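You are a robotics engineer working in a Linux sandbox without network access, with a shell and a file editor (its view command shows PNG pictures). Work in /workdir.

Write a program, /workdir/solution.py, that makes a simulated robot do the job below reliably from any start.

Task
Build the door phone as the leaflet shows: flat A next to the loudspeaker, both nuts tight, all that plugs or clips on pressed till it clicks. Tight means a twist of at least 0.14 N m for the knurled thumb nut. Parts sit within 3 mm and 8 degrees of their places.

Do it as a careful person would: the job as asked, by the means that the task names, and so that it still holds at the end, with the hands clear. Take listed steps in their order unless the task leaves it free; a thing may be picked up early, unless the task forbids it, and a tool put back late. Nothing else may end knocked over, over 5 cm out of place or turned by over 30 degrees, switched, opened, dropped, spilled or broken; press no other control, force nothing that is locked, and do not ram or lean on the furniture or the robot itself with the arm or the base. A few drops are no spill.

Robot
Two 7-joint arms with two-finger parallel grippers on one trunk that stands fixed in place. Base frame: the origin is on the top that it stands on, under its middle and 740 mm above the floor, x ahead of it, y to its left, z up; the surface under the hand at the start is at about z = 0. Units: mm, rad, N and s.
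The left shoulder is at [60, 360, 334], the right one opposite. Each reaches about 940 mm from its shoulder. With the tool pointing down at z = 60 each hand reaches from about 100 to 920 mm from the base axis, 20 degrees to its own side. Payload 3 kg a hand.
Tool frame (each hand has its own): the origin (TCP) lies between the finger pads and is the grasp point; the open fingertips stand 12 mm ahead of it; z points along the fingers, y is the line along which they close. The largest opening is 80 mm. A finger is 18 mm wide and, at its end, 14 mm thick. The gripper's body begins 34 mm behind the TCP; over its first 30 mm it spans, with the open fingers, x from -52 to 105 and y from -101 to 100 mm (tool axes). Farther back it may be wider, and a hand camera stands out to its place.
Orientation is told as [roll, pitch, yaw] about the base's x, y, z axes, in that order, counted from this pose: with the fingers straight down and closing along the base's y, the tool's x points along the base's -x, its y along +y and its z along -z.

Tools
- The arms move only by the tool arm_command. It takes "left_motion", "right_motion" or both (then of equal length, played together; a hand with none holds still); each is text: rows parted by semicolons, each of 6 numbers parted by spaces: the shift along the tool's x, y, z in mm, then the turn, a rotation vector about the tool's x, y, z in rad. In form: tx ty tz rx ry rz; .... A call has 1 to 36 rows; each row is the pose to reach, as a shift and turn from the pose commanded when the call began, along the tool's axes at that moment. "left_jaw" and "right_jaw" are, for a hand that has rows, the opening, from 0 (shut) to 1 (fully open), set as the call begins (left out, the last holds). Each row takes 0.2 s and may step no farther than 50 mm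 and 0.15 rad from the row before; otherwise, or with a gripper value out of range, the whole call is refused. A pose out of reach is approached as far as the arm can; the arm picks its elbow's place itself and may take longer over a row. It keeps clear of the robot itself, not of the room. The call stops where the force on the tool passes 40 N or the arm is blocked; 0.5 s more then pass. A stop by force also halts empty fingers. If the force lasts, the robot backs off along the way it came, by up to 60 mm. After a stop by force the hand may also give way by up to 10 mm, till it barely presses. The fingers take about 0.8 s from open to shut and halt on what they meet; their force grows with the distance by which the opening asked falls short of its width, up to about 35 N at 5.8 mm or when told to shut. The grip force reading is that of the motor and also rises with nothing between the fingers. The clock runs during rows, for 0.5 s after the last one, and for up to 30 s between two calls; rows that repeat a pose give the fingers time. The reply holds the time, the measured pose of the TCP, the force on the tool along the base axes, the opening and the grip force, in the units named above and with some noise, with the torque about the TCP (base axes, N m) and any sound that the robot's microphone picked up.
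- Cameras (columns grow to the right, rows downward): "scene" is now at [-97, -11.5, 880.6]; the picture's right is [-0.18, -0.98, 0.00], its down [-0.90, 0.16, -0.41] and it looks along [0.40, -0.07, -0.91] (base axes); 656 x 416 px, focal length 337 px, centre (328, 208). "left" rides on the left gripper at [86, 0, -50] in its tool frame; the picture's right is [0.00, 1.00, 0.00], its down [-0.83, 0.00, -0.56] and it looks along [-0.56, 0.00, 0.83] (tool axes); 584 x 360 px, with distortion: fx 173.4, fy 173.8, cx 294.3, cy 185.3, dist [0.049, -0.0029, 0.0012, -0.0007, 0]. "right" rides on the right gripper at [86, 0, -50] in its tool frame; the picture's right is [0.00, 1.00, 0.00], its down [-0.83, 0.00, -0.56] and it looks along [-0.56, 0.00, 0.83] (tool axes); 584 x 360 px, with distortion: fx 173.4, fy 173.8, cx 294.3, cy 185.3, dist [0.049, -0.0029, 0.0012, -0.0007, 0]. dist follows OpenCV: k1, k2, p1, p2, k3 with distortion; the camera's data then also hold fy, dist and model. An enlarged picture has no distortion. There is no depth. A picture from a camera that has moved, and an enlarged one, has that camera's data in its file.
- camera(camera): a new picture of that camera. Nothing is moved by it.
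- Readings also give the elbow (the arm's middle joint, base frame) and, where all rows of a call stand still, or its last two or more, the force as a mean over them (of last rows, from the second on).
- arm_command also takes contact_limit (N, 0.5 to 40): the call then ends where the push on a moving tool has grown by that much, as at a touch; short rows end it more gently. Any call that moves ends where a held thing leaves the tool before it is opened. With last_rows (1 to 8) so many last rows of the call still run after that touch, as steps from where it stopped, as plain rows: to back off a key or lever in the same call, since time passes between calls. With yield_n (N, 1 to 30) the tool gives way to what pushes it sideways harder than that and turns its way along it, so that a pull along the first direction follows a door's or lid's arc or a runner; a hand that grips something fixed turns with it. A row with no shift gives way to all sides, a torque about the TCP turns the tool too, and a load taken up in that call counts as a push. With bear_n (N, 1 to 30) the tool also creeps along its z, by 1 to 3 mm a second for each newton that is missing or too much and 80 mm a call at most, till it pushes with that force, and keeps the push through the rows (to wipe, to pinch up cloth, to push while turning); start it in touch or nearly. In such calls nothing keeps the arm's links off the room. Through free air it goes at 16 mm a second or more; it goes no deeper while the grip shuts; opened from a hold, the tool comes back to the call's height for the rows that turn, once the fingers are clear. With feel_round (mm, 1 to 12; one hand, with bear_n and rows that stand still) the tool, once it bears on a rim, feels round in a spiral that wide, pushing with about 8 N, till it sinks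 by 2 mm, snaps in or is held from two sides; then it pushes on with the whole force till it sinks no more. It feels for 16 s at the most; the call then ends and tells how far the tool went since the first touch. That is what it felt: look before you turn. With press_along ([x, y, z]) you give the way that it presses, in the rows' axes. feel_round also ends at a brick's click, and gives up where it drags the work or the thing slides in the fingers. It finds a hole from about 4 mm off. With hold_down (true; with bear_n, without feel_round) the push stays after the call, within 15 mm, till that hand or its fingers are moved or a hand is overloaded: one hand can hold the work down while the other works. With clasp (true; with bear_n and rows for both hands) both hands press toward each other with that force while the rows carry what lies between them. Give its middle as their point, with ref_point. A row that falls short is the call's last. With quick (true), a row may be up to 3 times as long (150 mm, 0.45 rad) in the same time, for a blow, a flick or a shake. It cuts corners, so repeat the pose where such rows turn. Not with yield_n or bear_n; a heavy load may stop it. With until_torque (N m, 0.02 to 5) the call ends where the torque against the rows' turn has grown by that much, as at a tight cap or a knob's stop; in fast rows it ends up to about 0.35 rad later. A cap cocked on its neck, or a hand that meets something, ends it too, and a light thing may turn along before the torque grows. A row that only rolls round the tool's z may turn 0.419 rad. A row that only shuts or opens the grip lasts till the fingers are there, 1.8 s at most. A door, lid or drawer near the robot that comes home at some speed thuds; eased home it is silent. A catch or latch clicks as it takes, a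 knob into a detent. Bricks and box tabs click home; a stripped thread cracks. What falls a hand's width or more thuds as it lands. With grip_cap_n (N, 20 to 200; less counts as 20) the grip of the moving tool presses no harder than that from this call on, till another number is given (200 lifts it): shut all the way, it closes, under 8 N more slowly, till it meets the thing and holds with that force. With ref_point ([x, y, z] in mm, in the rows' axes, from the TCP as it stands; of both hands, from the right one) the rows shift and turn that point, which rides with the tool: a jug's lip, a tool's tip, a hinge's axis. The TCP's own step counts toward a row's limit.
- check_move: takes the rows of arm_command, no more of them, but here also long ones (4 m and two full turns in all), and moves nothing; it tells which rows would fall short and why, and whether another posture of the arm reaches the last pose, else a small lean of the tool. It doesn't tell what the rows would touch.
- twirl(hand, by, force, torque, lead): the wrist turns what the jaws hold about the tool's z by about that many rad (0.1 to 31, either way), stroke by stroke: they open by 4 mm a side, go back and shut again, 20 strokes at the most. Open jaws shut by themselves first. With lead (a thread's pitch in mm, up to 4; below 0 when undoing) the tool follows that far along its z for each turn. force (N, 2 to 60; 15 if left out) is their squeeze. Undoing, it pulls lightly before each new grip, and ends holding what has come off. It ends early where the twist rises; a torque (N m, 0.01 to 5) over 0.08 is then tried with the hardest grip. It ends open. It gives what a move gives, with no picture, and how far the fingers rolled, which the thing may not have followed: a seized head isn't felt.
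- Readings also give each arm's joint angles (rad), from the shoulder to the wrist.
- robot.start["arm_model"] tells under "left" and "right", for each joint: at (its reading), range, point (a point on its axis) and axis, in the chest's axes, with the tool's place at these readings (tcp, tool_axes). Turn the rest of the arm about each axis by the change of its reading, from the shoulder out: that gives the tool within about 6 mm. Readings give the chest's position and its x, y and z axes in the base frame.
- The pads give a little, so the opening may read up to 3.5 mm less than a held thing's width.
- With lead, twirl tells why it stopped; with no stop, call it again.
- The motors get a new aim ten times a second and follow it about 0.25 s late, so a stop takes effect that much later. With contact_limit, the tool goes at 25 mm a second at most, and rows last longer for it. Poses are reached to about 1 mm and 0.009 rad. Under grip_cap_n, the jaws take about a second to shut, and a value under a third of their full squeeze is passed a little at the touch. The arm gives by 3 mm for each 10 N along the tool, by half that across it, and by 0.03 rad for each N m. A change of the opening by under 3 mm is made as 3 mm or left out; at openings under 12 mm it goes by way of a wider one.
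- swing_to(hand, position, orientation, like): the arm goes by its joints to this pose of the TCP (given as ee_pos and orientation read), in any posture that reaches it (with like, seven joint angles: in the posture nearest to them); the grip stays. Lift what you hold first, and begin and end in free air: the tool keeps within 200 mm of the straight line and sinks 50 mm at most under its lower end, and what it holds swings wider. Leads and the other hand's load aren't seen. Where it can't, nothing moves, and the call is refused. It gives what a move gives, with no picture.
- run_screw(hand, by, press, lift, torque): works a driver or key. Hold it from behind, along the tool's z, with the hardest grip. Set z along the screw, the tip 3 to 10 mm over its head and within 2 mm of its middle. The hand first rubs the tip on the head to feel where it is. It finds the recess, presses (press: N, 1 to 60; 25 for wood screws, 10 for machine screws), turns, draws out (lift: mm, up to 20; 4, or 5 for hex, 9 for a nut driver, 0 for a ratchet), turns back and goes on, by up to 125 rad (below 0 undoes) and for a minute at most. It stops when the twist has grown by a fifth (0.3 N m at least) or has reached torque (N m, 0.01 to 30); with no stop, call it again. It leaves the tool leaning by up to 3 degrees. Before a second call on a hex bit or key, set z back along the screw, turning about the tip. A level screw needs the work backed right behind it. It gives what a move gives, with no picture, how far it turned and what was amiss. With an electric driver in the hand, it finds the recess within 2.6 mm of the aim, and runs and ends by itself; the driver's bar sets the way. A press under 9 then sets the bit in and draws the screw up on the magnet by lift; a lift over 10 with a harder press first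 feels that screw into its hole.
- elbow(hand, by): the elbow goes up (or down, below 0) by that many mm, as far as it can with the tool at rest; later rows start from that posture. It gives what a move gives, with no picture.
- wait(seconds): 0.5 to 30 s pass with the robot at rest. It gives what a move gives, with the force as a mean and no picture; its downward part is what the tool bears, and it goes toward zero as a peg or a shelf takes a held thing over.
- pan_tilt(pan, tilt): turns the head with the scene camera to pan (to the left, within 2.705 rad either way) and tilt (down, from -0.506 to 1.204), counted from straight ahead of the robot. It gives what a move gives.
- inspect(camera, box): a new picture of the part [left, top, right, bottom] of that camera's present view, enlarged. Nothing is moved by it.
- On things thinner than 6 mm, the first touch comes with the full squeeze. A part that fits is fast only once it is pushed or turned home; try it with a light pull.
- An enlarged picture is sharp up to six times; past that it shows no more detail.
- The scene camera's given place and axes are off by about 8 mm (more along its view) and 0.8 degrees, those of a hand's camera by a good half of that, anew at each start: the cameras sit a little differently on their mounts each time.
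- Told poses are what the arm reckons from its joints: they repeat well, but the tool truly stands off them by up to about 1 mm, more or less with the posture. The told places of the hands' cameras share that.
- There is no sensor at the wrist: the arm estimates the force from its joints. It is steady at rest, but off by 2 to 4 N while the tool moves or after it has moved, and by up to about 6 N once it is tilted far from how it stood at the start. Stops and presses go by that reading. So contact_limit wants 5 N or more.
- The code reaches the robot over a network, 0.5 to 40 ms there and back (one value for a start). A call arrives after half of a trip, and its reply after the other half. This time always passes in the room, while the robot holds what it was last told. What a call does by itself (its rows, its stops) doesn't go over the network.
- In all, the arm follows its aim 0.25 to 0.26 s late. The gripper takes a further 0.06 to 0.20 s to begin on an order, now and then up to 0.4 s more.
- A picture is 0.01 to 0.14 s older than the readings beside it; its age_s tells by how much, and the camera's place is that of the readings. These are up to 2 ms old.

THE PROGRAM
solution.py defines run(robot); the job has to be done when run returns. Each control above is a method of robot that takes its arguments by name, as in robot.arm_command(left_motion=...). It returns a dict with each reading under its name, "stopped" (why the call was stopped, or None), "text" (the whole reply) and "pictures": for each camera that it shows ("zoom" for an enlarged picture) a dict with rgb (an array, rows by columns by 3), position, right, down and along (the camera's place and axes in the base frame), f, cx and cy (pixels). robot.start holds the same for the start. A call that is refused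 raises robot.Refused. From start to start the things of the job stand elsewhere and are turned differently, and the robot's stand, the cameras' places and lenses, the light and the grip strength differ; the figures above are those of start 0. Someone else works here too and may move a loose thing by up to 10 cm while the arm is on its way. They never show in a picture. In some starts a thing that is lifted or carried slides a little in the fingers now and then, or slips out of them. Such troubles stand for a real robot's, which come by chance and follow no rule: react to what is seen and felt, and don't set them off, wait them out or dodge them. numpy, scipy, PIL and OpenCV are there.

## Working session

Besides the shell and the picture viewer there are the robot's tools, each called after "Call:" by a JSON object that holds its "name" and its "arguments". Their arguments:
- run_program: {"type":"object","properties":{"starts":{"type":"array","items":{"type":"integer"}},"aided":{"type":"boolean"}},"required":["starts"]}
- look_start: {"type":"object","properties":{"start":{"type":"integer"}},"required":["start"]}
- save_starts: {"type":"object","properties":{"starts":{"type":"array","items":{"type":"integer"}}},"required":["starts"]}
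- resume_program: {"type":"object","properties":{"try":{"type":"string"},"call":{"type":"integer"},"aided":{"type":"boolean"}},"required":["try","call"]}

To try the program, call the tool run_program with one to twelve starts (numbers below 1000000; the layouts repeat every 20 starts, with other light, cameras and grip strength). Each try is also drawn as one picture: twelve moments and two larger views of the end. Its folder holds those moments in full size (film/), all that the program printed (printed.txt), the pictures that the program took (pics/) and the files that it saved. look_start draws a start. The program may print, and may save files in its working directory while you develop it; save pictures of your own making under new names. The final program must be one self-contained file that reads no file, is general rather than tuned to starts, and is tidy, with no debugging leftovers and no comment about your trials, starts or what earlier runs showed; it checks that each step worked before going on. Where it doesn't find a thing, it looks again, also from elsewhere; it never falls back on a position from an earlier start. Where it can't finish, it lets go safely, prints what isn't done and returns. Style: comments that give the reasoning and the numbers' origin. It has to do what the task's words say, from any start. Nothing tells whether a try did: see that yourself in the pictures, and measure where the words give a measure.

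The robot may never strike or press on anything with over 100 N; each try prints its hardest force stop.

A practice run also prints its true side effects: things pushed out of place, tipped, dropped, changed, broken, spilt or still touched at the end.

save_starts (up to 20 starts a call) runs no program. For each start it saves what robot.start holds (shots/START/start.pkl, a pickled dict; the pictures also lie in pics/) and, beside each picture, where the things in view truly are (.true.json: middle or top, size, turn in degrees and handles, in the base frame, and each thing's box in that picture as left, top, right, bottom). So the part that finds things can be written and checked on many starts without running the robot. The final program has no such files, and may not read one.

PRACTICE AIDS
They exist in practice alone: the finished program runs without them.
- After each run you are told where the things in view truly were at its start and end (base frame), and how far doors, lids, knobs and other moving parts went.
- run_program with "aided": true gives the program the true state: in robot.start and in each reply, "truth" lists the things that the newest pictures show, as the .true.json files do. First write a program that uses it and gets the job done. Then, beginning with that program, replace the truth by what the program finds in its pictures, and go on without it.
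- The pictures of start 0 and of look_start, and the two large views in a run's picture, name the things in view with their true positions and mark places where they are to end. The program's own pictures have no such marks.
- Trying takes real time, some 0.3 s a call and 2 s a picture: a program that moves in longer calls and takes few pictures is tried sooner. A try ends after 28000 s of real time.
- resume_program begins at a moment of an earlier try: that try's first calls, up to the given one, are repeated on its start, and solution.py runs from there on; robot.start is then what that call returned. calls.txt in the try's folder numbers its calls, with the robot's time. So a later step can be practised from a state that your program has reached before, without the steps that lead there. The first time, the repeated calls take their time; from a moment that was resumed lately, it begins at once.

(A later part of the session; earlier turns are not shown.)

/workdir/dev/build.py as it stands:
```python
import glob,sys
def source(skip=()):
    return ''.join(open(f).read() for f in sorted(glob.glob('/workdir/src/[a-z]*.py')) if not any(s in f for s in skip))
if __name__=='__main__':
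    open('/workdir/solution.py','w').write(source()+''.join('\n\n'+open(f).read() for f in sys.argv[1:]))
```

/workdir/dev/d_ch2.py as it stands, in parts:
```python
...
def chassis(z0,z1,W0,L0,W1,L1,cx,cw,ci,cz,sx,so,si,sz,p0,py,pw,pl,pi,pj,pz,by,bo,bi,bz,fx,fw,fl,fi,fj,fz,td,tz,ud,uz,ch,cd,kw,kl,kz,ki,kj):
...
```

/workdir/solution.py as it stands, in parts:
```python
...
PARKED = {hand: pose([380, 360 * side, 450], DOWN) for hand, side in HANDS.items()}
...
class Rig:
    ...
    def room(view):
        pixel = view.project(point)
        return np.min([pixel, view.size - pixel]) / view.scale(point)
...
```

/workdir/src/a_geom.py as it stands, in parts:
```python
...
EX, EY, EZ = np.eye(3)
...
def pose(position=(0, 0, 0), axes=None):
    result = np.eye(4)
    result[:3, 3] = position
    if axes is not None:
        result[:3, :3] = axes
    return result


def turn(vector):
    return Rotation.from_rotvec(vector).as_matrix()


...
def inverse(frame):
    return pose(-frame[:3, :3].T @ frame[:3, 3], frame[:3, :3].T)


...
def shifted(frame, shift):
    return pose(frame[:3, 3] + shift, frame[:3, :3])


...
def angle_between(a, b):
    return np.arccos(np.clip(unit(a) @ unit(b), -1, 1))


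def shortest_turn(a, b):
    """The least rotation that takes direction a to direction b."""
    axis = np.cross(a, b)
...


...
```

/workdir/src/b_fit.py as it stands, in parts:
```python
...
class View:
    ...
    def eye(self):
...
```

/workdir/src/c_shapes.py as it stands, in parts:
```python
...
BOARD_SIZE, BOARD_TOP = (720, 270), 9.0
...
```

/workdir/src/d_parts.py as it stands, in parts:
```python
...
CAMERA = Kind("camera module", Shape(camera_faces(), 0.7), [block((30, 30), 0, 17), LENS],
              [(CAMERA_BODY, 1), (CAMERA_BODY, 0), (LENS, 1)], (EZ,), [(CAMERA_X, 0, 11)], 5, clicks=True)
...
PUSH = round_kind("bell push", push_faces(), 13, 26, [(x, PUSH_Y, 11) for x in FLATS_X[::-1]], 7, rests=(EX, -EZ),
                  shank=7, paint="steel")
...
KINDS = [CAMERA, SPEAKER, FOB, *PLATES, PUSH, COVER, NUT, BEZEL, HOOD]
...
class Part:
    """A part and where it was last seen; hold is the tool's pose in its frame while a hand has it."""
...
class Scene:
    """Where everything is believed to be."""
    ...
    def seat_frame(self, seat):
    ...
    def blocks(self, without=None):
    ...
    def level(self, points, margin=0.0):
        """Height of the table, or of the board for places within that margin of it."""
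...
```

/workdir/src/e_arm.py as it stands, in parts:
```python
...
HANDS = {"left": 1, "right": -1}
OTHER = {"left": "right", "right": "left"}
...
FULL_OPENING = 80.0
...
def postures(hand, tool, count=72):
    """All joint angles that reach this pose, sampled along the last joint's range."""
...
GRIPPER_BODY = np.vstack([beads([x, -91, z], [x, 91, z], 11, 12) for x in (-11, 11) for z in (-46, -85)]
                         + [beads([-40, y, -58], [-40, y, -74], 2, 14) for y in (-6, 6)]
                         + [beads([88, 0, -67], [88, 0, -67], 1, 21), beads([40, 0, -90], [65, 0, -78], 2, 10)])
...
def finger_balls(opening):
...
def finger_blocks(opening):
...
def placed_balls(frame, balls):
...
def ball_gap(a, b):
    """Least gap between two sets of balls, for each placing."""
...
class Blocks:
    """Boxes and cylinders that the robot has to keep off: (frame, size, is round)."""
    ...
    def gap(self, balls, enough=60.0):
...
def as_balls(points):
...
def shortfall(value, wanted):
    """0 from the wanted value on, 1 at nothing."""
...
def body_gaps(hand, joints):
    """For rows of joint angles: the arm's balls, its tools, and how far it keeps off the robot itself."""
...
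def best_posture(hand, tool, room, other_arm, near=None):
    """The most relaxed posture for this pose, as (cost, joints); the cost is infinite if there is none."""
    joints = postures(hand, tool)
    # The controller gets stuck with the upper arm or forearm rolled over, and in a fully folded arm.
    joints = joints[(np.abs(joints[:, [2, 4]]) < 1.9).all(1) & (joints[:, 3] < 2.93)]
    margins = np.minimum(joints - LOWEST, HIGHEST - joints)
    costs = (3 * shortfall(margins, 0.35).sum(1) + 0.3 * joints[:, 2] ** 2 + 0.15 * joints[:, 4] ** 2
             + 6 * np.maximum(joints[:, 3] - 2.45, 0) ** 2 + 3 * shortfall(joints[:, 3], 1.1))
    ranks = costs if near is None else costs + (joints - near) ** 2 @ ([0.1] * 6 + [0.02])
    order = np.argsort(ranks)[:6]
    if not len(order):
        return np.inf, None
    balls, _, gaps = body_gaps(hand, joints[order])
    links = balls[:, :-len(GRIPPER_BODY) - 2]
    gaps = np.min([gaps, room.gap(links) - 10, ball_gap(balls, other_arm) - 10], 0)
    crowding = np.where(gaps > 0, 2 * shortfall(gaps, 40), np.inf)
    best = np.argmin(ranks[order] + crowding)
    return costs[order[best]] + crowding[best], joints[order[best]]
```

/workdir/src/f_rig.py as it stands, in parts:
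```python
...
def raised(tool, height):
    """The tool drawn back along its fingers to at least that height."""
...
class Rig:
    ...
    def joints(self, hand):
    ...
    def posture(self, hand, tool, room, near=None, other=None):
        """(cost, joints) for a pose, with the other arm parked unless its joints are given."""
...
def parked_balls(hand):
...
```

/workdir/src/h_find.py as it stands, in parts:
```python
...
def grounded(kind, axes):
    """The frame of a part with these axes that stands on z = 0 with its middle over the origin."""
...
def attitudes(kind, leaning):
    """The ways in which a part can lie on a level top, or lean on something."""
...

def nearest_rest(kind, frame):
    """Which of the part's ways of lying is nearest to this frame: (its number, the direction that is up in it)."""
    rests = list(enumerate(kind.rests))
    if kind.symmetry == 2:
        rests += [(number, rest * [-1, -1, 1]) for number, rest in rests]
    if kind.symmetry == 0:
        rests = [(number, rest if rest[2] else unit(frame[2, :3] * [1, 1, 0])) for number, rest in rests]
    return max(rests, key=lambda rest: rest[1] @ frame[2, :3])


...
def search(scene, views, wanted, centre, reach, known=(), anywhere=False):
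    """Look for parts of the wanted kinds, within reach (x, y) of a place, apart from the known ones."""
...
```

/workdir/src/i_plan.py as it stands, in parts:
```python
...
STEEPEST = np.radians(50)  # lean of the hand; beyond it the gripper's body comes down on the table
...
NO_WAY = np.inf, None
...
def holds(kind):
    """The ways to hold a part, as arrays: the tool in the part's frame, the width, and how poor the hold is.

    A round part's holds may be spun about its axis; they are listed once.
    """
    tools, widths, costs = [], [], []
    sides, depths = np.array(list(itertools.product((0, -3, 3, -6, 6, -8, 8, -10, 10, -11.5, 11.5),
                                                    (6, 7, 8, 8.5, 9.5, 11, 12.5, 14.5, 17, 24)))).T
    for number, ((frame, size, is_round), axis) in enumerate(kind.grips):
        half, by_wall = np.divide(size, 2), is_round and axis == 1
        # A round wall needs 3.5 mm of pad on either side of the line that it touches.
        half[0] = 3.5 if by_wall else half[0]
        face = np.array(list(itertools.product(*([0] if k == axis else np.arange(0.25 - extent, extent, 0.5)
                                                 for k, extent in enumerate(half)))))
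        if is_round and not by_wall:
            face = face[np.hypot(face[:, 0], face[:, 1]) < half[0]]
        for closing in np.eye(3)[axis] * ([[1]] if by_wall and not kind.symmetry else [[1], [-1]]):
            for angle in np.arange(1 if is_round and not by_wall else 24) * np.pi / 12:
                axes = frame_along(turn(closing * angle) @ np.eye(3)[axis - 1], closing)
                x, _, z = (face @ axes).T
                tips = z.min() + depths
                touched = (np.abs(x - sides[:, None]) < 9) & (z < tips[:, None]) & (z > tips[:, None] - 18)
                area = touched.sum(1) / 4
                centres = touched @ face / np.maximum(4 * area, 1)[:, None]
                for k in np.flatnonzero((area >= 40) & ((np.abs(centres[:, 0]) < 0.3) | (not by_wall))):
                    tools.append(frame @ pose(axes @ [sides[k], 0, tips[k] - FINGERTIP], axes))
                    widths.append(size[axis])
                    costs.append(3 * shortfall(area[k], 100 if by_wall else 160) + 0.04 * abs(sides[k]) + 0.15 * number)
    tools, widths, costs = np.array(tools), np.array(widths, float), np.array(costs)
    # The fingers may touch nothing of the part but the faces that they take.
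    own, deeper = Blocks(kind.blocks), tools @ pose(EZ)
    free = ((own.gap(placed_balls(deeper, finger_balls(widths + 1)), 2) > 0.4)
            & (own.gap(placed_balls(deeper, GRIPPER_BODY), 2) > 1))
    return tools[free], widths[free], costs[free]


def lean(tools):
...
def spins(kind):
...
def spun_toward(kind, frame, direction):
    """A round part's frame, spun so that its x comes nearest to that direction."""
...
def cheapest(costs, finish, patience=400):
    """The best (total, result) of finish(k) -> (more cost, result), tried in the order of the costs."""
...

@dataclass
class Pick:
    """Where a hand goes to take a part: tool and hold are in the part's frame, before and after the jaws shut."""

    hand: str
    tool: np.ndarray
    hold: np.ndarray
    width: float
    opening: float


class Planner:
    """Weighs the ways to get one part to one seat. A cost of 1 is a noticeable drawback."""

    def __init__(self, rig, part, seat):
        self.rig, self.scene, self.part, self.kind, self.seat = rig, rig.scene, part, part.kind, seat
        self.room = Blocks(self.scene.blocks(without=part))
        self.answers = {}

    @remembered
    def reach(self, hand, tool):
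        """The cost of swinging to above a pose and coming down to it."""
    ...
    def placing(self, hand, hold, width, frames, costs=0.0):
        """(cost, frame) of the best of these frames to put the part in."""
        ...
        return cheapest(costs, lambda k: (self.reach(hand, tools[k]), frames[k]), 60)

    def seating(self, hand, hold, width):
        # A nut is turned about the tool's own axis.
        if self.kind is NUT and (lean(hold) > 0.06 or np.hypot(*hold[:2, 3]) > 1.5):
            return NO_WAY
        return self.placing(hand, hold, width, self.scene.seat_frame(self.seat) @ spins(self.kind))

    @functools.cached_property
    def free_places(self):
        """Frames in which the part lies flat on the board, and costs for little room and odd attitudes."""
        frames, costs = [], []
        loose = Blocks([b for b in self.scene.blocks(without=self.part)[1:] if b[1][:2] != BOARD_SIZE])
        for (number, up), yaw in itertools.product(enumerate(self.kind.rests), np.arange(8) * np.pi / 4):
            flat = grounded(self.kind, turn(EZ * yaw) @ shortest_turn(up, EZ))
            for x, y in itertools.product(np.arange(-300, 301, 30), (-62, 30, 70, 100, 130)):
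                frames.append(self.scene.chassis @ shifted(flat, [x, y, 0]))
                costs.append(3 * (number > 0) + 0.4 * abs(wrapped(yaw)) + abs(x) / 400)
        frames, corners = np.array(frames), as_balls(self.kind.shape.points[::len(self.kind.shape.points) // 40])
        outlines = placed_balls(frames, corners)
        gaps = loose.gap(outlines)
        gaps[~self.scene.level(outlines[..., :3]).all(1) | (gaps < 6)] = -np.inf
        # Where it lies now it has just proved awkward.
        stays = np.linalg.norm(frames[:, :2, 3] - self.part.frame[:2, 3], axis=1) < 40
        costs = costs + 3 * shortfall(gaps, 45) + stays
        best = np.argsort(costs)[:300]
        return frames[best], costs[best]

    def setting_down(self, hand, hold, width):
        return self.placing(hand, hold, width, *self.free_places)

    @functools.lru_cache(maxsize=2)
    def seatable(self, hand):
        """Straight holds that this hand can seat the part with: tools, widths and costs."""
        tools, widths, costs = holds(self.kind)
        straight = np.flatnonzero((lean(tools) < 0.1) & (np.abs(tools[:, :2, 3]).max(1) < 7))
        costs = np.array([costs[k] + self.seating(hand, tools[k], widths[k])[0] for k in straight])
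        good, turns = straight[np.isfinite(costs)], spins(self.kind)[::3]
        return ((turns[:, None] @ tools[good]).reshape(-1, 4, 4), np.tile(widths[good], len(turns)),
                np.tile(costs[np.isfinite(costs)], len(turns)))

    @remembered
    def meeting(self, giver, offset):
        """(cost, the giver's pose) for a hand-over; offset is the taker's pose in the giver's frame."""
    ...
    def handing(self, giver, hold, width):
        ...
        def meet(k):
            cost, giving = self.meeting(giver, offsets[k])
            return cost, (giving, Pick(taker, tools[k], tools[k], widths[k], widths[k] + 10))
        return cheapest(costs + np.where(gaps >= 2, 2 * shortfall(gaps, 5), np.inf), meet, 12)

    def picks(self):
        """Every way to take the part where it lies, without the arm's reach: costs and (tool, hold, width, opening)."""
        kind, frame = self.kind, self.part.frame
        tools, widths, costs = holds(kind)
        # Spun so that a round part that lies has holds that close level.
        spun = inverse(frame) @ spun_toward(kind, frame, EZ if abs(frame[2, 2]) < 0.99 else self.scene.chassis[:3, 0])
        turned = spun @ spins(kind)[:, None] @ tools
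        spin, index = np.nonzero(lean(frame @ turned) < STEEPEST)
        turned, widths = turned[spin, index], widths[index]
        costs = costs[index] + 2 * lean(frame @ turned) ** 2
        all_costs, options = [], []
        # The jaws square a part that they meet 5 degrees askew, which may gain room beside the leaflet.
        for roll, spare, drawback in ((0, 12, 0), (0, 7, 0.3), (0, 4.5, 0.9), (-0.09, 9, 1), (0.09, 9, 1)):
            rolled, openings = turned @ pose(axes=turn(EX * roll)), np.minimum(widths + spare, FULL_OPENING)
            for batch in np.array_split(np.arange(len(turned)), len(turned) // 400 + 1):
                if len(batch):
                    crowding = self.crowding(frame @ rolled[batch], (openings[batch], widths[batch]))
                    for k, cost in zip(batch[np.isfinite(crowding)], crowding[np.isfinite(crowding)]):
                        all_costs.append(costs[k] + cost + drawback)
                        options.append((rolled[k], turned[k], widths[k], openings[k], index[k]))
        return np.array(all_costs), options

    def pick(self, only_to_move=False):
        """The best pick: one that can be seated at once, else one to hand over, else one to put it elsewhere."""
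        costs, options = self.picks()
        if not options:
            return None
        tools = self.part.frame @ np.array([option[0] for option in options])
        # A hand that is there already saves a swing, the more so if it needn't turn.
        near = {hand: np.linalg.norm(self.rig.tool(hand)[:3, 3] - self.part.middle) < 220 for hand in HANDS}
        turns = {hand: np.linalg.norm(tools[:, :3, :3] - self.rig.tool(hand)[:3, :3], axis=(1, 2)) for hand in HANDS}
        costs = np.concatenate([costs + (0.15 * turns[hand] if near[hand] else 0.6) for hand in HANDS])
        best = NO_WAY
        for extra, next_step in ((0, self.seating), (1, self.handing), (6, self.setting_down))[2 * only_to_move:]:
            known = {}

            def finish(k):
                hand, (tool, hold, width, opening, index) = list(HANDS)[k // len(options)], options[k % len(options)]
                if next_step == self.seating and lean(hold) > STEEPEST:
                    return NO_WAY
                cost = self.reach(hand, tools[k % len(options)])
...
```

```bash
cd /workdir && python3 - <<'EOF'
p='src/i_plan.py'; s=open(p).read()
s=s.replace('''        # A round wall needs 3.5 mm of pad on either side of the line that it touches.
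        half[0] = 3.5 if by_wall else half[0]
''','''        # A round wall needs 2.5 mm of pad on either side of the line that it touches.
        half[0] = 2.5 if by_wall else half[0]
''')
s=s.replace('''                area = touched.sum(1) / 4
                centres = touched @ face / np.maximum(4 * area, 1)[:, None]
                for k in np.flatnonzero((area >= 40) & ((np.abs(centres[:, 0]) < 0.3) | (not by_wall))):
''','''                area = touched.sum(1) / 4
                if by_wall:
                    lines = touched.reshape(len(tips), 10, -1).sum(2) / 2
                    area = np.where(lines.min(1) >= 3, 7 * lines.mean(1), 0)
                for k in np.flatnonzero(area >= 40):
''')
open(p,'w').write(s)
EOF
cd dev; cat > t_why.py <<'EOF'
from lib import *
class FakeRig(Rig):
    def __init__(self,scene): self.scene=scene
    def tool(self,h): return PARKED[h]
for a in sys.argv[1:]:
    s,name=a.split(':')
    D=pickle.load(open(f'/workdir/dev/set{s}.pkl','rb')); sc=Scene(); sc.chassis,sc.leaflet=D['chassis'],D['leaflet']
    sc.loose=[Part(KINDS[k],f) for k,f in pickle.load(open(f'/workdir/dev/found{s}.pkl','rb'))]; rig=FakeRig(sc)
    print(a,'chassis',sc.chassis[:3,3],'leaflet',sc.leaflet[:3,3])
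    for kind in KINDS:
        if name in kind.name: break
        sc.seated+=tuple((kind,x) for x in kind.seats); sc.loose=[p for p in sc.loose if p.kind is not kind]
    for p in [p for p in sc.loose if p.kind is kind]:
        P=Planner(rig,p,kind.seats[0]); c,o=P.picks(); t=time.time()
        near=[(q.kind.name,(q.middle-p.middle).round()) for q in sc.loose if q is not p and np.linalg.norm(q.middle-p.middle)<70]
        R={h:np.array([P.reach(h,p.frame@x[0]) for x in o]) for h in HANDS}
        print('  ',p.middle,'z',p.frame[:3,2],'x',p.frame[:3,0],'picks',len(o),{h:(int(np.isfinite(R[h]).sum()),round(float((R[h]+c).min()),1) if len(o) else 0) for h in HANDS},near)
        k=P.pick(); print('     ',getattr(P,'why',''),'%.0fs'%(time.time()-t),'NONE' if k is None else '%s w%d+%d l%d/%d'%(k.hand[0],k.width,k.opening-k.width,np.degrees(lean(p.frame@k.tool)),np.degrees(lean(k.hold))))
EOF
export OPENBLAS_NUM_THREADS=1; (python3 t_why.py 8:push 13:camera 16:plate\ B > /tmp/p1.txt & python3 t_why.py 17:push 0:push > /tmp/p2.txt; wait); cat /tmp/p1.txt /tmp/p2.txt
```

```text
8:push chassis [340.15 -70.47   8.98] leaflet [537.  41.   0.]
   [ 417.26 -383.48   15.47] z [-0.89 -0.45  0.  ] x [ 0.05 -0.1   0.99] picks 1636 {'left': (403, 1.2), 'right': (1396, 0.6)} [('thumb nut', array([-3., 56.,  1.]))]
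      [inf, 6.8] 12s r w13+12 l0/90
   [423.73 -51.79  15.46] z [-0.71  0.71  0.  ] x [-0.11 -0.11  0.99] picks 49 {'left': (49, 1.1), 'right': (49, 1.1)} [('cover', array([ 51., -19.,   9.]))]
      [inf, inf, inf] 3s NONE
   [ 320.28 -485.99    6.49] z [ 1.   -0.04  0.  ] x [0.   0.01 1.  ] picks 1630 {'left': (65, 6.2), 'right': (802, 1.4)} [('lens bezel', array([65., -5., -1.]))]
      [inf, inf, 9.1] 12s r w13+12 l14/74
13:camera chassis [290.11  29.64   8.95] leaflet [483.  30.   0.]
   [193.37 255.18  15.3 ] z [-0.57 -0.    0.82] x [-0.7  -0.52 -0.49] picks 2325 {'left': (43, 6.1), 'right': (0, inf)} []
      [inf, inf, inf] 2s NONE
16:plate B chassis [ 240.29 -120.71    8.98] leaflet [ 433. -120.    0.]
   [ 249.65 -499.      9.78] z [-0.97 -0.2   0.16] x [-0.04 -0.5  -0.87] picks 1570 {'left': (32, 4.6), 'right': (512, 2.6)} [('bell push', array([-55., -43.,  -3.])), ('bell push', array([ 8., 55.,  6.]))]
      [inf, inf, inf] 3s NONE
17:push chassis [340.44  79.9    9.04] leaflet [533.  80.   0.]
   [503.13   3.62  15.49] z [ 0.85 -0.53  0.  ] x [-0.01 -0.01  1.  ] picks 33 {'left': (33, 0.9), 'right': (33, 0.9)} []
      [inf, inf, 8.39] 2s r w13+12 l15/105
   [ 401.59 -193.65   15.49] z [-0.61 -0.79  0.  ] x [-0.2   0.15  0.97] picks 575 {'left': (524, 0.2), 'right': (494, 0.5)} [('thumb nut', array([35., 13.,  1.]))]
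      [inf, 5.85] 14s l w13+12 l0/90
   [ 367.79 -287.52    6.5 ] z [ 1.   -0.02  0.  ] x [0.   0.01 1.  ] picks 335 {'left': (255, 1.2), 'right': (254, 2.6)} []
      [inf, inf, 9.11] 6s l w26+12 l0/90
0:push chassis [290.2  -69.98   8.96] leaflet [483. -70.   0.]
   [ 170.77 -490.8     6.49] z [-1.   -0.01  0.  ] x [-0.    0.21  0.98] picks 1698 {'left': (0, inf), 'right': (200, 3.6)} []
      [inf, inf, 13.78] 3s r w26+12 l45/90
   [ 351.58 -261.37   15.48] z [ 0.41 -0.91 -0.  ] x [-0.17 -0.08  0.98] picks 1090 {'left': (994, 0.5), 'right': (622, 2.0)} [('thumb nut', array([ 28., -52.,   1.]))]
      [inf, inf, 8.3] 12s l w26+12 l0/90
   [ 391.04 -353.16   15.47] z [-0.24  0.97 -0.  ] x [0.15 0.04 0.99] picks 814 {'left': (494, 0.3), 'right': (636, 1.4)} [('thumb nut', array([-11.,  40.,   1.]))]
      [inf, 7.57] 26s r w13+12 l0/90
```

```bash
cd /workdir && python3 - <<'EOF'
p='src/i_plan.py'; s=open(p).read()
a=s.index('@dataclass\nclass Pick'); b=s.index('class Planner')
s=s[:a]+'''@dataclass
class Pick:
    """A way to take a part. tool and hold are the hand's pose in the part's frame, before and after the jaws shut.

    spin is the turn of a round part's frame about its axis that they go with.
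    """

    hand: str
    spin: np.ndarray
    tool: np.ndarray
    hold: np.ndarray
    width: float
    opening: float


'''+s[b:]
a=s.index('    @functools.cached_property\n    def free_places'); b=s.index('    @functools.lru_cache(maxsize=2)\n    def seatable')
s=s[:a]+'''    @functools.cached_property
    def free_places(self):
        """Frames in which the part lies flat on the board, and costs for little room and odd attitudes."""
        frames, costs = [], []
        loose = Blocks([b for b in self.scene.blocks(without=self.part)[1:] if b[1][:2] != BOARD_SIZE])
        for (number, up), yaw in itertools.product(rests_of(self.kind), np.arange(8) * np.pi / 4):
            flat = grounded(self.kind, turn(EZ * yaw) @ shortest_turn(up, EZ))
            # Best is the turn that it has in the phone; a part that lies is best taken with its top away from the robot.
            askew = angle_between(flat[:3, 1 if up[2] else 2], EY)
            for x, y in itertools.product(np.arange(-300, 301, 30), (-62, 30, 70, 100, 130)):
                frames.append(self.scene.chassis @ shifted(flat, [x, y, 0]))
                costs.append(3 * (number > 0) + 0.6 * askew + abs(x) / 400)
        frames, corners = np.array(frames), as_balls(self.kind.shape.points[::len(self.kind.shape.points) // 40])
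        outlines = placed_balls(frames, corners)
        gaps = loose.gap(outlines)
        gaps[~self.scene.level(outlines[..., :3]).all(1) | (gaps < 6)] = -np.inf
        # Where it lies now it has just proved awkward.
        stays = np.linalg.norm(frames[:, :2, 3] - self.part.frame[:2, 3], axis=1) < 40
        costs = costs + 3 * shortfall(gaps, 45) + stays
        return frames[np.isfinite(costs)], costs[np.isfinite(costs)]

    def setting_down(self, hand, hold, width):
        frames, costs = self.free_places
        frames = frames @ inverse(spun_toward(self.kind, np.eye(4), -hold[:3, 2]))
        best = np.argsort(costs + 3 * lean(frames @ hold) ** 2 + 99 * (lean(frames @ hold) > STEEPEST))[:150]
        return self.placing(hand, hold, width, frames[best], costs[best])

'''+s[b:]
s=s.replace("return cost, (giving, Pick(taker, tools[k], tools[k], widths[k], widths[k] + 10))","return cost, (giving, Pick(taker, np.eye(4), tools[k], tools[k], widths[k], widths[k] + 10))")
a=s.index('    def picks(self)')
s=s[:a]+'''    def picks(self):
        """Every way to take the part where it lies, the arms aside: costs and (hold's number, spin, tool, opening)."""
        kind, frame = self.kind, self.part.frame
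        tools, widths, costs = holds(kind)
        # Spun so that a round part that lies has holds that close level.
        up = EZ if abs(frame[2, 2]) < 0.99 else self.scene.chassis[:3, 0]
        turns = inverse(frame) @ spun_toward(kind, frame, up) @ spins(kind)
        spin, index = np.nonzero(lean(frame @ turns[:, None] @ tools) < STEEPEST)
        frames, widths = frame @ turns[spin], widths[index]
        costs = costs[index] + 2 * lean(frames @ tools[index]) ** 2
        all_costs, options = [], []
        # The jaws square a part that they meet 5 degrees askew, which may gain room beside the leaflet.
        for roll, spare, drawback in ((0, 12, 0), (0, 7, 0.3), (0, 4.5, 0.9), (-0.09, 9, 1), (0.09, 9, 1)):
            rolled, openings = tools[index] @ pose(axes=turn(EX * roll)), np.minimum(widths + spare, FULL_OPENING)
            for batch in np.array_split(np.arange(len(index)), len(index) // 400 + 1):
                if len(batch):
                    crowding = self.crowding(frames[batch] @ rolled[batch], (openings[batch], widths[batch]))
                    for k, cost in zip(batch[np.isfinite(crowding)], crowding[np.isfinite(crowding)]):
                        all_costs.append(costs[k] + cost + drawback)
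                        options.append((index[k], turns[spin[k]], rolled[k], openings[k]))
        return np.array(all_costs), options

    @remembered
    def onward(self, way, hand, index):
        """The cost of going on in that way with one of the listed holds."""
        tools, widths, _ = holds(self.kind)
        return way(hand, tools[index], widths[index])[0]

    def pick(self, only_to_move=False):
        """The best pick: one that can be seated at once, else one to hand over, else one to put it elsewhere."""
        costs, options = self.picks()
        if not options:
            return None
        listed, widths, _ = holds(self.kind)
        tools = self.part.frame @ np.array([spin @ tool for _, spin, tool, _ in options])
        # A hand that is there already saves a swing, the more so if it needn't turn.
        near = {hand: np.linalg.norm(self.rig.tool(hand)[:3, 3] - self.part.middle) < 220 for hand in HANDS}
        turns = {hand: np.linalg.norm(tools[:, :3, :3] - self.rig.tool(hand)[:3, :3], axis=(1, 2)) for hand in HANDS}
        costs = np.concatenate([costs + (0.15 * turns[hand] if near[hand] else 0.6) for hand in HANDS])
        best = NO_WAY
        for extra, way in ((0, self.seating), (1, self.handing), (8, self.setting_down))[2 * only_to_move:]:
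            def finish(k):
                hand, (index, spin, tool, opening) = list(HANDS)[k // len(options)], options[k % len(options)]
                if way == self.seating and lean(listed[index]) > STEEPEST:
                    return NO_WAY
                cost = self.reach(hand, tools[k % len(options)])
                cost += self.onward(way, hand, index) if cost < np.inf else 0
                return cost, Pick(hand, spin, tool, listed[index], widths[index], opening)
            if best[0] > extra + 3:
                best = min(best, cheapest(costs + extra, finish, len(costs)), key=lambda option: option[0])
                self.why = getattr(self, "why", []) + [round(float(best[0]), 2)]
        return best[1]
'''
open(p,'w').write(s)
p='src/h_find.py'; s=open(p).read()
s=s.replace('''def nearest_rest(kind, frame):
    """Which of the part's ways of lying is nearest to this frame: (its number, the direction that is up in it)."""
    rests = list(enumerate(kind.rests))
    if kind.symmetry == 2:
        rests += [(number, rest * [-1, -1, 1]) for number, rest in rests]
    if kind.symmetry == 0:
''','''def rests_of(kind):
    """The part's ways of lying, each as (its rank, the direction that is up in it)."""
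    rests = list(enumerate(kind.rests))
    return rests + [(number, -rest) for number, rest in rests if kind.symmetry == 2 and not rest[2]]


def nearest_rest(kind, frame):
    rests = rests_of(kind)
    if kind.symmetry == 0:
''')
open(p,'w').write(s)
EOF
cd dev; sed -i 's/P.reach(h,p.frame@x\[0\])/P.reach(h,p.frame@x[1]@x[2])/; s/lean(p.frame@k.tool)/lean(p.frame@k.spin@k.tool)/' t_why.py t_plan.py
cat > t_hand.py <<'EOF'
from lib import *
class FakeRig(Rig):
    def __init__(self,scene): self.scene=scene
    def tool(self,h): return PARKED[h]
s=sys.argv[1]
D=pickle.load(open(f'/workdir/dev/set{s}.pkl','rb')); sc=Scene(); sc.chassis,sc.leaflet=D['chassis'],D['leaflet']
sc.loose=[Part(KINDS[k],f) for k,f in pickle.load(open(f'/workdir/dev/found{s}.pkl','rb'))]; rig=FakeRig(sc)
for kind in KINDS[:6]:
    sc.seated+=((kind,kind.seats[0]),); sc.loose=[p for p in sc.loose if p.kind is not kind]
p=[p for p in sc.loose if p.kind is PUSH][int(sys.argv[2])]
tools,widths,costs=holds(PUSH)
P=Planner(rig,p,PUSH.seats[0]); c,o=P.picks(); seen={}
for k in np.argsort(c):
    i,spin,tool,op=o[k]
    if widths[i]>14: continue
    r=[P.reach(h,p.frame@spin@tool) for h in HANDS]
    if min(r)<np.inf and i not in seen:
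        seen[i]=1; a=[P.onward(P.seating,h,i) for h in HANDS]; b=[P.onward(P.handing,h,i) for h in HANDS] if np.degrees(lean(tools[i]))>80 else [np.inf]
        if min(a+b)<np.inf or lean(tools[i])<.9: print(round(c[k],1),'lean',np.degrees(lean(tools[i])).round(),tools[i][:3,3][[0,2]],'xz',tools[i][2,0].round(1),'reach',np.array(r),'seat',np.array(a),'hand',np.array(b))
EOF
OPENBLAS_NUM_THREADS=1 python3 t_hand.py 8 2 | head -50
```

```text
2.4 lean 45.0 [-10.35  22.6 ] xz -0.7 reach [ inf 0.01] seat [inf inf] hand [inf]
2.4 lean 45.0 [-10.7   22.96] xz -0.7 reach [ inf 0.01] seat [inf inf] hand [inf]
2.4 lean 45.0 [-10.7   18.71] xz -0.7 reach [ inf 0.01] seat [inf inf] hand [inf]
2.6 lean 45.0 [-11.05  16.24] xz -0.7 reach [ inf 0.01] seat [inf inf] hand [inf]
2.7 lean 45.0 [-11.05  13.41] xz -0.7 reach [ inf 0.01] seat [inf inf] hand [inf]
2.8 lean 45.0 [-9.99 26.49] xz -0.7 reach [ inf 0.01] seat [inf inf] hand [inf]
3.4 lean 45.0 [-10.35  10.58] xz -0.7 reach [ inf 0.03] seat [inf inf] hand [inf]
```

```bash
cd /workdir/dev && cat >> t_hand.py <<'EOF'
i=[i for i in range(len(tools)) if np.allclose(tools[i][:3,3][[0,2]],[-9.99,26.49],atol=.02) and tools[i][2,0]<0][0]
T=sc.seat_frame(P.seat)@SPINS@tools[i]
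print('body',P.room.gap(placed_balls(T,GRIPPER_BODY)));print('fing',P.room.gap(placed_balls(T,finger_balls(17))))
print('z',T[:,:3,2][:,0]); print([round(float(P.reach('left',t)),1) for t in T]);print([round(float(P.reach('right',t)),1) for t in T])
for h in HANDS: print(h,len(P.seatable(h)[0]))
for k in np.argsort(c):
    i,spin,tool,op=o[k]
    if widths[i]<14 and abs(lean(tools[i])-np.pi/2)<.01 and tools[i][2,3]<7 and seen.get(i)==1:
        seen[i]=2; T,W,C=P.seatable('left'); off=inverse(tools[i])@T
        gripper = np.concatenate([finger_balls(W + 10), finger_balls(W)], 1)
        fingers = Blocks(finger_blocks(13) + finger_blocks(13 + 2 * LET_GO))
        g1=fingers.gap(placed_balls(off, gripper), 6); g2=fingers.gap(placed_balls(off, GRIPPER_BODY)) - 8
        b=[ball_gap(placed_balls(off, balls), GRIPPER_BODY)-8 for balls in (GRIPPER_BODY, gripper[:, ::12])]
        g=np.min([g1,g2,*b],0); j=g.argmax(); print(tools[i][:3,3],tools[i][2,0],g[j].round(1),[x[j].round(1) for x in (g1,g2,*b)],T[j][:3,3],[P.reach(h,p.frame@spin@tool) for h in HANDS])
EOF
OPENBLAS_NUM_THREADS=1 python3 t_hand.py 8 2 | tail -n +8 | sed 's/np.float64//g' | head -40
```

```text
body [-17.01  -2.04   1.64   6.2   10.62  10.63  10.64  10.65  10.66   6.2    1.64  -4.78  -5.94  -4.08  -2.77   1.64  -3.86 -15.76 -19.78 -15.65  -9.89 -10.03  -2.72 -19.73]
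fing [-5.49 -3.22 -2.08 -0.46  1.68  1.35 -0.5  -1.77 -3.11 -3.11 -2.08 -3.22 -5.49 -6.73 -5.76 -6.02 -4.87 -3.11 -1.5  -3.02 -4.87 -6.02 -5.76 -6.73]
z [ 0.    0.19  0.36  0.5   0.61  0.68  0.71  0.68  0.61  0.5   0.35  0.18 -0.   -0.19 -0.36 -0.5  -0.61 -0.68 -0.71 -0.68 -0.61 -0.5  -0.35 -0.18]
[2.1, inf, inf, inf, inf, inf, inf, inf, inf, inf, 0.9, 0.4, inf, inf, inf, inf, inf, 0.0, 0.0, 0.1, 0.1, 0.2, 0.3, 1.2]
[0.1, 0.2, 0.4, 0.9, inf, inf, inf, inf, inf, inf, inf, inf, inf, 1.3, 0.8, 0.2, 0.1, 0.0, 0.0, 0.0, 0.0, 0.0, 0.0, 0.0]
left 144
right 144
```

```bash
cd /workdir/dev && cat >> t_hand.py <<'EOF'
print(p.frame)
for i in np.flatnonzero((np.abs(lean(tools)-np.pi/2)<.01)&(widths<14)&(tools[:,2,3]<7)): print(i,tools[i][:3,3],tools[i][2,0].round(),costs[i].round(2),sum(x[0]==i for x in o),seen.get(i))
EOF
OPENBLAS_NUM_THREADS=1 python3 t_hand.py 8 2 | tail -n +15 | sed 's/np.float64//g' | head -24
```

```text
[[   0.     -0.04    1.    307.29]
 [   0.01   -1.     -0.04 -485.46]
 [   1.      0.01    0.      6.49]
 [   0.      0.      0.      1.  ]]
72 [-8.25  0.    6.5 ] -1.0 0.89 3 None
73 [-7.25  0.    6.5 ] -1.0 0.89 3 None
74 [-6.25  0.    6.5 ] -1.0 0.89 0 None
75 [-5.75  0.    6.5 ] -1.0 0.89 0 None
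76 [-4.75  0.    6.5 ] -1.0 0.89 0 None
77 [-3.25  0.    6.5 ] -1.0 0.89 0 None
78 [-1.75  0.    6.5 ] -1.0 0.89 0 None
79 [0.25 0.   6.5 ] -1.0 0.89 0 None
80 [2.75 0.   6.5 ] -1.0 0.89 0 None
90 [-8.25  0.    5.  ] -1.0 1.24 3 None
91 [-7.25  0.    5.  ] -1.0 1.24 3 None
92 [-6.25  0.    5.  ] -1.0 1.24 0 None
93 [-5.75  0.    5.  ] -1.0 1.24 0 None
94 [-4.75  0.    5.  ] -1.0 1.24 0 None
95 [-3.25  0.    5.  ] -1.0 1.24 0 None
96 [-1.75  0.    5.  ] -1.0 1.24 0 None
97 [0.25 0.   5.  ] -1.0 1.24 0 None
98 [2.75 0.   5.  ] -1.0 1.24 0 None
948 [8.25 0.   6.5 ] 1.0 0.89 3 None
949 [7.25 0.   6.5 ] 1.0 0.89 3 None
```

```bash
cd /workdir/dev; export OPENBLAS_NUM_THREADS=1; (python3 t_why.py 8:push 13:camera 16:plate\ B 16:fob > /tmp/p1.txt & python3 t_why.py 17:push 0:push > /tmp/p2.txt; wait); cat /tmp/p1.txt /tmp/p2.txt | cut -c1-200; python3 - <<'EOF'
from lib import *
for s,n in ((13,'camera'),(16,'yellow'),(16,'fob')):
    D=pickle.load(open(f'/workdir/dev/set{s}.pkl','rb')); print([t for t in D['truth'] if n in t['name']])
EOF
```

```text
8:push chassis [340.15 -70.47   8.98] leaflet [537.  41.   0.]
   [ 417.26 -383.48   15.47] z [-0.89 -0.45  0.  ] x [ 0.05 -0.1   0.99] picks 1636 {'left': (403, 1.2), 'right': (1396, 0.6)} [('thumb nut', array([-3., 56.,  1.]))]
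      [inf, 6.8] 11s r w13+12 l0/90
   [423.73 -51.79  15.46] z [-0.71  0.71  0.  ] x [-0.11 -0.11  0.99] picks 49 {'left': (49, 1.1), 'right': (49, 1.1)} [('cover', array([ 51., -19.,   9.]))]
      [inf, inf, 10.57] 3s l w13+7 l0/90
   [ 320.28 -485.99    6.49] z [ 1.   -0.04  0.  ] x [0.   0.01 1.  ] picks 1630 {'left': (65, 6.2), 'right': (802, 1.4)} [('lens bezel', array([65., -5., -1.]))]
      [inf, inf, 10.95] 7s r w13+12 l14/75
13:camera chassis [290.11  29.64   8.95] leaflet [483.  30.   0.]
   [193.37 255.18  15.3 ] z [-0.57 -0.    0.82] x [-0.7  -0.52 -0.49] picks 2325 {'left': (43, 6.1), 'right': (0, inf)} []
      [inf, inf, inf] 2s NONE
16:plate B chassis [ 240.29 -120.71    8.98] leaflet [ 433. -120.    0.]
   [ 249.65 -499.      9.78] z [-0.97 -0.2   0.16] x [-0.04 -0.5  -0.87] picks 1570 {'left': (32, 4.6), 'right': (512, 2.6)} [('bell push', array([-55., -43.,  -3.])), ('bell push', array([ 8., 55.,  
      [inf, inf, 15.43] 7s r w25+12 l46/90
16:fob chassis [ 240.29 -120.71    8.98] leaflet [ 433. -120.    0.]
   [255.31 209.43  18.42] z [-0. -0.  1.] x [-0.92 -0.4  -0.  ] picks 134 {'left': (129, 3.7), 'right': (134, 1.3)} []
      [inf, inf, 10.79] 3s r w28+12 l14/14
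17:push chassis [340.44  79.9    9.04] leaflet [533.  80.   0.]
   [503.13   3.62  15.49] z [ 0.85 -0.53  0.  ] x [-0.01 -0.01  1.  ] picks 33 {'left': (33, 0.9), 'right': (33, 0.9)} []
      [inf, inf, 10.34] 2s r w13+12 l15/105
   [ 401.59 -193.65   15.49] z [-0.61 -0.79  0.  ] x [-0.2   0.15  0.97] picks 575 {'left': (524, 0.2), 'right': (494, 0.5)} [('thumb nut', array([35., 13.,  1.]))]
      [inf, 5.85] 19s l w13+12 l0/90
   [ 367.79 -287.52    6.5 ] z [ 1.   -0.02  0.  ] x [0.   0.01 1.  ] picks 335 {'left': (255, 1.2), 'right': (254, 2.6)} []
      [inf, inf, 10.93] 3s l w26+12 l0/90
0:push chassis [290.2  -69.98   8.96] leaflet [483. -70.   0.]
   [ 170.77 -490.8     6.49] z [-1.   -0.01  0.  ] x [-0.    0.21  0.98] picks 1698 {'left': (0, inf), 'right': (200, 3.6)} []
      [inf, 10.58] 3s r w13+12 l45/134
   [ 351.58 -261.37   15.48] z [ 0.41 -0.91 -0.  ] x [-0.17 -0.08  0.98] picks 1090 {'left': (994, 0.5), 'right': (622, 2.0)} [('thumb nut', array([ 28., -52.,   1.]))]
      [inf, inf, 10.01] 10s l w13+12 l0/90
   [ 391.04 -353.16   15.47] z [-0.24  0.97 -0.  ] x [0.15 0.04 0.99] picks 814 {'left': (494, 0.3), 'right': (636, 1.4)} [('thumb nut', array([-11.,  40.,   1.]))]
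      [inf, 7.58] 27s r w13+12 l0/90
[{'name': 'camera module', 'centre': [194.0, 256.0, 19.0], 'size': [30.0, 30.0, 29.0], 'yaw': -143.0, 'tilt': 33, 'foot_top_z': [-4.0, 43.0]}]
[{'name': 'yellow name plate', 'centre': [250.0, -498.0, 7.0], 'size': [14.0, 26.0, 25.0], 'yaw': 31.0, 'tilt': 90, 'foot_top_z': [0.0, 14.0]}]
[{'name': 'fob reader', 'centre': [255.0, 211.0, 19.0], 'size': [28.0, 40.0, 19.0], 'yaw': -156.0, 'tilt': 0, 'foot_top_z': [9.0, 28.0]}]
```

```bash
cd /workdir/dev; cat > t_r.py <<'EOF'
from lib import *
class FakeRig(Rig):
    def __init__(self,scene): self.scene=scene
    def tool(self,h): return PARKED[h]
D=pickle.load(open(f'/workdir/dev/set13.pkl','rb')); sc=Scene(); sc.chassis,sc.leaflet=D['chassis'],D['leaflet']
sc.loose=[Part(KINDS[k],f) for k,f in pickle.load(open(f'/workdir/dev/found13.pkl','rb'))]; rig=FakeRig(sc)
p=[p for p in sc.loose if p.kind is CAMERA][0]; P=Planner(rig,p,CAMERA.seats[0]); c,o=P.picks(); tools,widths,costs=holds(CAMERA)
seen=set()
for k in np.argsort(c):
    i,spin,tool,op=o[k]; T=p.frame@tool; key=tuple(np.round(T[:3,:3].ravel()*3))
    if key in seen: continue
    seen.add(key); out=[]
    for h in HANDS:
        for t in (T,raised(T,150)):
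            J=postures(h,t); J=J[(np.abs(J[:,[2,4]])<1.9).all(1)&(J[:,3]<2.93)]
            if len(J)==0: out.append('noIK'); continue
            b,_,g=body_gaps(h,J); g2=ball_gap(b,parked_balls(OTHER[h]))-10; g3=P.room.gap(b[:,:-len(GRIPPER_BODY)-2])-10; j=np.min([g,g2,g3],0).argmax(); out.append('%d/%d/%d'%(g[j],g2[j],g3[j]))
    print('%.1f w%d hold-lean %d'%(c[k],widths[i],np.degrees(lean(tools[i]))),'z',T[:3,2],'x',T[:3,0],out)
EOF
OPENBLAS_NUM_THREADS=1 python3 t_r.py | head -40
```

```text
0.5 w30 hold-lean 30 z [ 0.14 -0.25 -0.96] x [-0.89 -0.45 -0.01] ['noIK', 'noIK', '-28/14/50', '-19/-40/50']
0.5 w30 hold-lean 30 z [ 0.14 -0.25 -0.96] x [0.89 0.45 0.01] ['noIK', 'noIK', '-28/18/50', '-19/-40/50']
0.9 w30 hold-lean 45 z [-0.09 -0.36 -0.93] x [ 0.9   0.37 -0.23] ['noIK', 'noIK', '-6/6/50', '30/3/50']
0.9 w30 hold-lean 44 z [-0.09 -0.36 -0.93] x [-0.9  -0.37  0.23] ['noIK', 'noIK', '-6/0/50', '5/3/50']
1.1 w30 hold-lean 14 z [ 0.37 -0.13 -0.92] x [0.83 0.5  0.26] ['noIK', 'noIK', '-44/5/50', '-62/-92/50']
1.1 w30 hold-lean 14 z [ 0.37 -0.13 -0.92] x [-0.83 -0.5  -0.26] ['noIK', 'noIK', '-44/5/50', '-62/-92/50']
1.4 w14 hold-lean 0 z [ 0.57  0.   -0.82] x [0.7  0.52 0.49] ['noIK', 'noIK', '-57/17/50', '-55/-29/50']
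1.4 w14 hold-lean 0 z [ 0.57  0.   -0.82] x [-0.7  -0.52 -0.49] ['noIK', 'noIK', '-57/17/50', '-55/-29/50']
1.5 w30 hold-lean 59 z [-0.32 -0.44 -0.84] x [-0.85 -0.26  0.47] ['noIK', 'noIK', '5/51/50', 'noIK']
1.6 w14 hold-lean 60 z [-0.32 -0.44 -0.84] x [ 0.85  0.26 -0.47] ['-8/454/-10', 'noIK', '-8/44/50', 'noIK']
1.9 w30 hold-lean 30 z [ 0.18 -0.33 -0.93] x [-0.89 -0.45 -0.01] ['noIK', 'noIK', '-29/2/50', '-31/-72/50']
1.9 w30 hold-lean 30 z [ 0.18 -0.33 -0.93] x [0.89 0.45 0.01] ['noIK', 'noIK', '-29/-3/50', '-31/-72/50']
2.1 w14 hold-lean 14 z [ 0.41 -0.21 -0.89] x [-0.83 -0.5  -0.26] ['noIK', 'noIK', '-53/0/50', '-73/-76/50']
2.1 w14 hold-lean 14 z [ 0.41 -0.21 -0.89] x [0.83 0.5  0.26] ['noIK', 'noIK', '-53/0/50', '-73/-76/50']
2.2 w14 hold-lean 44 z [-0.05 -0.44 -0.9 ] x [-0.9  -0.37  0.23] ['noIK', 'noIK', '-24/-3/50', '-17/-25/50']
2.2 w14 hold-lean 45 z [-0.05 -0.44 -0.9 ] x [ 0.9   0.37 -0.23] ['noIK', 'noIK', '-24/-10/50', '8/-25/50']
2.2 w14 hold-lean 14 z [ 0.73  0.14 -0.67] x [0.53 0.5  0.69] ['noIK', 'noIK', '-57/64/50', '-9/-3/50']
2.3 w14 hold-lean 74 z [-0.53 -0.5  -0.69] x [-0.73 -0.14  0.67] ['noIK', '97/458/48', '4/71/34', 'noIK']
2.4 w14 hold-lean 0 z [ 0.53  0.08 -0.84] x [0.7  0.52 0.49] ['noIK', 'noIK', '-56/18/50', '-42/-27/50']
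2.4 w14 hold-lean 0 z [ 0.53  0.08 -0.84] x [-0.7  -0.52 -0.49] ['noIK', 'noIK', '-56/18/50', '-42/-27/50']
2.6 w14 hold-lean 59 z [-0.28 -0.52 -0.81] x [-0.85 -0.26  0.47] ['-14/457/-3', 'noIK', '-14/29/50', 'noIK']
3.2 w14 hold-lean 14 z [ 0.69  0.21 -0.69] x [0.53 0.5  0.69] ['noIK', 'noIK', '-56/53/50', '1/0/50']
3.3 w14 hold-lean 74 z [-0.49 -0.57 -0.66] x [-0.73 -0.14  0.67] ['noIK', '93/461/39', '-3/64/34', 'noIK']
3.8 w14 hold-lean 60 z [-0.28 -0.52 -0.81] x [ 0.85  0.26 -0.47] ['noIK', 'noIK', '-13/19/50', 'noIK']
4.0 w30 hold-lean 29 z [ 0.22  0.38 -0.9 ] x [ 0.65 -0.74 -0.16] ['33/237/50', 'noIK', '33/74/50', '38/62/50']
4.0 w30 hold-lean 29 z [ 0.22  0.38 -0.9 ] x [-0.65  0.74  0.16] ['-18/237/50', 'noIK', '-18/74/50', '38/38/50']
```

```bash
cd /workdir/dev; cat >> t_r.py <<'EOF'
print('----')
for k in np.argsort(c):
    i,spin,tool,op=o[k]; T=p.frame@tool
    if T[1,2]>.3 and T[0,0]>.6 and widths[i]==30:
        print(c[k],T[:3,3],P.reach('right',T),rig.posture('right',T,P.room),rig.posture('right',raised(T,150),P.room))
        J=postures('right',T); J=J[(np.abs(J[:,[2,4]])<1.9).all(1)&(J[:,3]<2.93)]; print(J); break
EOF
OPENBLAS_NUM_THREADS=1 python3 t_r.py | sed -n '/----/,$p'
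```

```text
----
4.02154963100144 [192.16 245.04  27.67] inf (np.float64(0.3269617785310269), array([ 1.68,  0.73, -0.24,  2.15,  0.33, -0.14, -1.07])) (np.float64(inf), array([ 1.91,  0.3 , -0.54,  2.44, -0.34,  0.01, -0.5 ]))
[[ 1.23  0.87  0.39  1.74  1.79 -0.47 -2.76]
 [ 2.31  1.03 -0.83  1.97  1.67  0.35 -1.95]
 [ 2.53  1.32 -1.09  2.    1.85  0.64 -1.87]
 [ 0.38  1.07  0.97  2.   -1.89  0.72  0.3 ]
 [ 0.63  0.86  0.68  1.98 -1.75  0.48  0.38]
 [ 1.97  1.03 -0.88  1.74 -1.73 -0.5   1.19]
 [ 1.89  0.97 -0.77  1.72 -1.88 -0.43  1.27]
 [ 2.05  0.86 -0.54  1.97  1.47  0.11 -1.95]
 [ 1.89  0.8  -0.36  2.    1.29 -0.01 -1.87]
 [ 1.82  0.78 -0.29  2.02  1.17 -0.05 -1.79]
 [ 1.78  0.77 -0.25  2.04  1.07 -0.08 -1.71]
 [ 1.75  0.76 -0.23  2.06  0.97 -0.09 -1.63]
 [ 1.73  0.75 -0.22  2.07  0.88 -0.11 -1.55]
 [ 1.71  0.75 -0.21  2.09  0.78 -0.12 -1.47]
 [ 1.7   0.74 -0.21  2.11  0.69 -0.12 -1.39]
 [ 1.69  0.74 -0.21  2.12  0.6  -0.13 -1.31]
 [ 1.69  0.73 -0.22  2.13  0.51 -0.13 -1.23]
 [ 1.68  0.73 -0.23  2.14  0.42 -0.14 -1.15]
 [ 1.68  0.73 -0.24  2.15  0.33 -0.14 -1.07]
 [ 1.67  0.73 -0.25  2.15  0.24 -0.14 -0.99]
 [ 1.67  0.72 -0.26  2.16  0.15 -0.14 -0.91]
 [ 1.67  0.72 -0.27  2.16  0.06 -0.14 -0.83]
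 [ 1.66  0.72 -0.29  2.16 -0.03 -0.14 -0.75]
 [ 1.66  0.72 -0.3   2.16 -0.12 -0.14 -0.66]
 [ 1.66  0.72 -0.31  2.16 -0.21 -0.14 -0.58]
 [ 1.65  0.72 -0.32  2.15 -0.3  -0.14 -0.5 ]
 [ 1.65  0.72 -0.33  2.14 -0.39 -0.14 -0.42]
 [ 1.64  0.72 -0.34  2.13 -0.48 -0.13 -0.34]
 [ 1.63  0.72 -0.35  2.12 -0.57 -0.13 -0.26]
 [ 1.62  0.72 -0.35  2.11 -0.66 -0.13 -0.18]
 [ 1.61  0.72 -0.35  2.1  -0.75 -0.12 -0.1 ]
 [ 1.59  0.72 -0.34  2.08 -0.84 -0.11 -0.02]
 [ 1.57  0.72 -0.33  2.06 -0.94 -0.1   0.06]
 [ 1.54  0.72 -0.31  2.05 -1.03 -0.08  0.14]
 [ 1.5   0.72 -0.27  2.03 -1.13 -0.06  0.22]
 [ 1.44  0.71 -0.21  2.   -1.25 -0.03  0.3 ]
 [ 1.31  0.7  -0.07  1.98 -1.39  0.05  0.38]]
```

```bash
cd /workdir && python3 - <<'EOF'
p='src/e_arm.py'; s=open(p).read()
a=s.index('    order = np.argsort(ranks)[:6]')
s=s[:a]+'''    order, best = np.argsort(ranks), (np.inf, np.inf, None)
    # The easiest few first; where they are hemmed in, the elbow is swung farther out.
    for batch in (order[:3], order[3:36:3]):
        if len(batch) and ranks[batch[0]] < best[0] - 0.2:
            balls, _, gaps = body_gaps(hand, joints[batch])
            links = balls[:, :-len(GRIPPER_BODY) - 2]
            gaps = np.min([gaps, room.gap(links) - 10, ball_gap(balls, other_arm) - 10], 0)
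            crowding = np.where(gaps > 0, 2 * shortfall(gaps, 40), np.inf)
            best = min(best, *zip(ranks[batch] + crowding, costs[batch] + crowding, joints[batch]), key=lambda x: x[0])
    return best[1:]
'''
open(p,'w').write(s)
EOF
cd dev; export OPENBLAS_NUM_THREADS=1; (python3 t_plan.py 0 1 2 3 5 8 10 12 > /tmp/p1.txt &  python3 t_plan.py 13 16 17 21 23 28 32 37 > /tmp/p2.txt; wait); cat /tmp/p1.txt /tmp/p2.txt | python3 -c "
import sys,re
for l in sys.stdin:
    s,rest=l.strip().split(' ',1)
    print(s,' | '.join(x.strip().replace('inf, ','-') for x in rest.split('|') if 'inf' in x or 'NONE' in x or re.search(r'\[([4-9]|\d\d)\.',x) or 'push' in x))"
```

```text
Traceback (most recent call last):
  File "/workdir/dev/t_plan.py", line 13, in <module>
    p=c[0]; t=time.time(); P=Planner(rig,p,seat); k=P.pick(); dt=time.time()-t
                                                    ~~~~~~^^
  File "<string>", line 1788, in pick
  File "<string>", line 1583, in cheapest
  File "<string>", line 1784, in finish
  File "<string>", line 1595, in lookup
  File "<string>", line 1626, in reach
  File "<string>", line 1128, in posture
  File "<string>", line 1223, in parked_balls
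  File "<string>", line 995, in body_gaps
  File "<string>", line 923, in arm_balls
  File "<string>", line 840, in mirrored
TypeError: unsupported operand type(s) for *: 'NoneType' and 'int'
Traceback (most recent call last):
  File "/workdir/dev/t_plan.py", line 13, in <module>
    p=c[0]; t=time.time(); P=Planner(rig,p,seat); k=P.pick(); dt=time.time()-t
                                                    ~~~~~~^^
  File "<string>", line 1788, in pick
  File "<string>", line 1583, in cheapest
  File "<string>", line 1784, in finish
  File "<string>", line 1595, in lookup
  File "<string>", line 1626, in reach
  File "<string>", line 1128, in posture
  File "<string>", line 1223, in parked_balls
  File "<string>", line 995, in body_gaps
  File "<string>", line 923, in arm_balls
  File "<string>", line 840, in mirrored
TypeError: unsupported operand type(s) for *: 'NoneType' and 'int'
```

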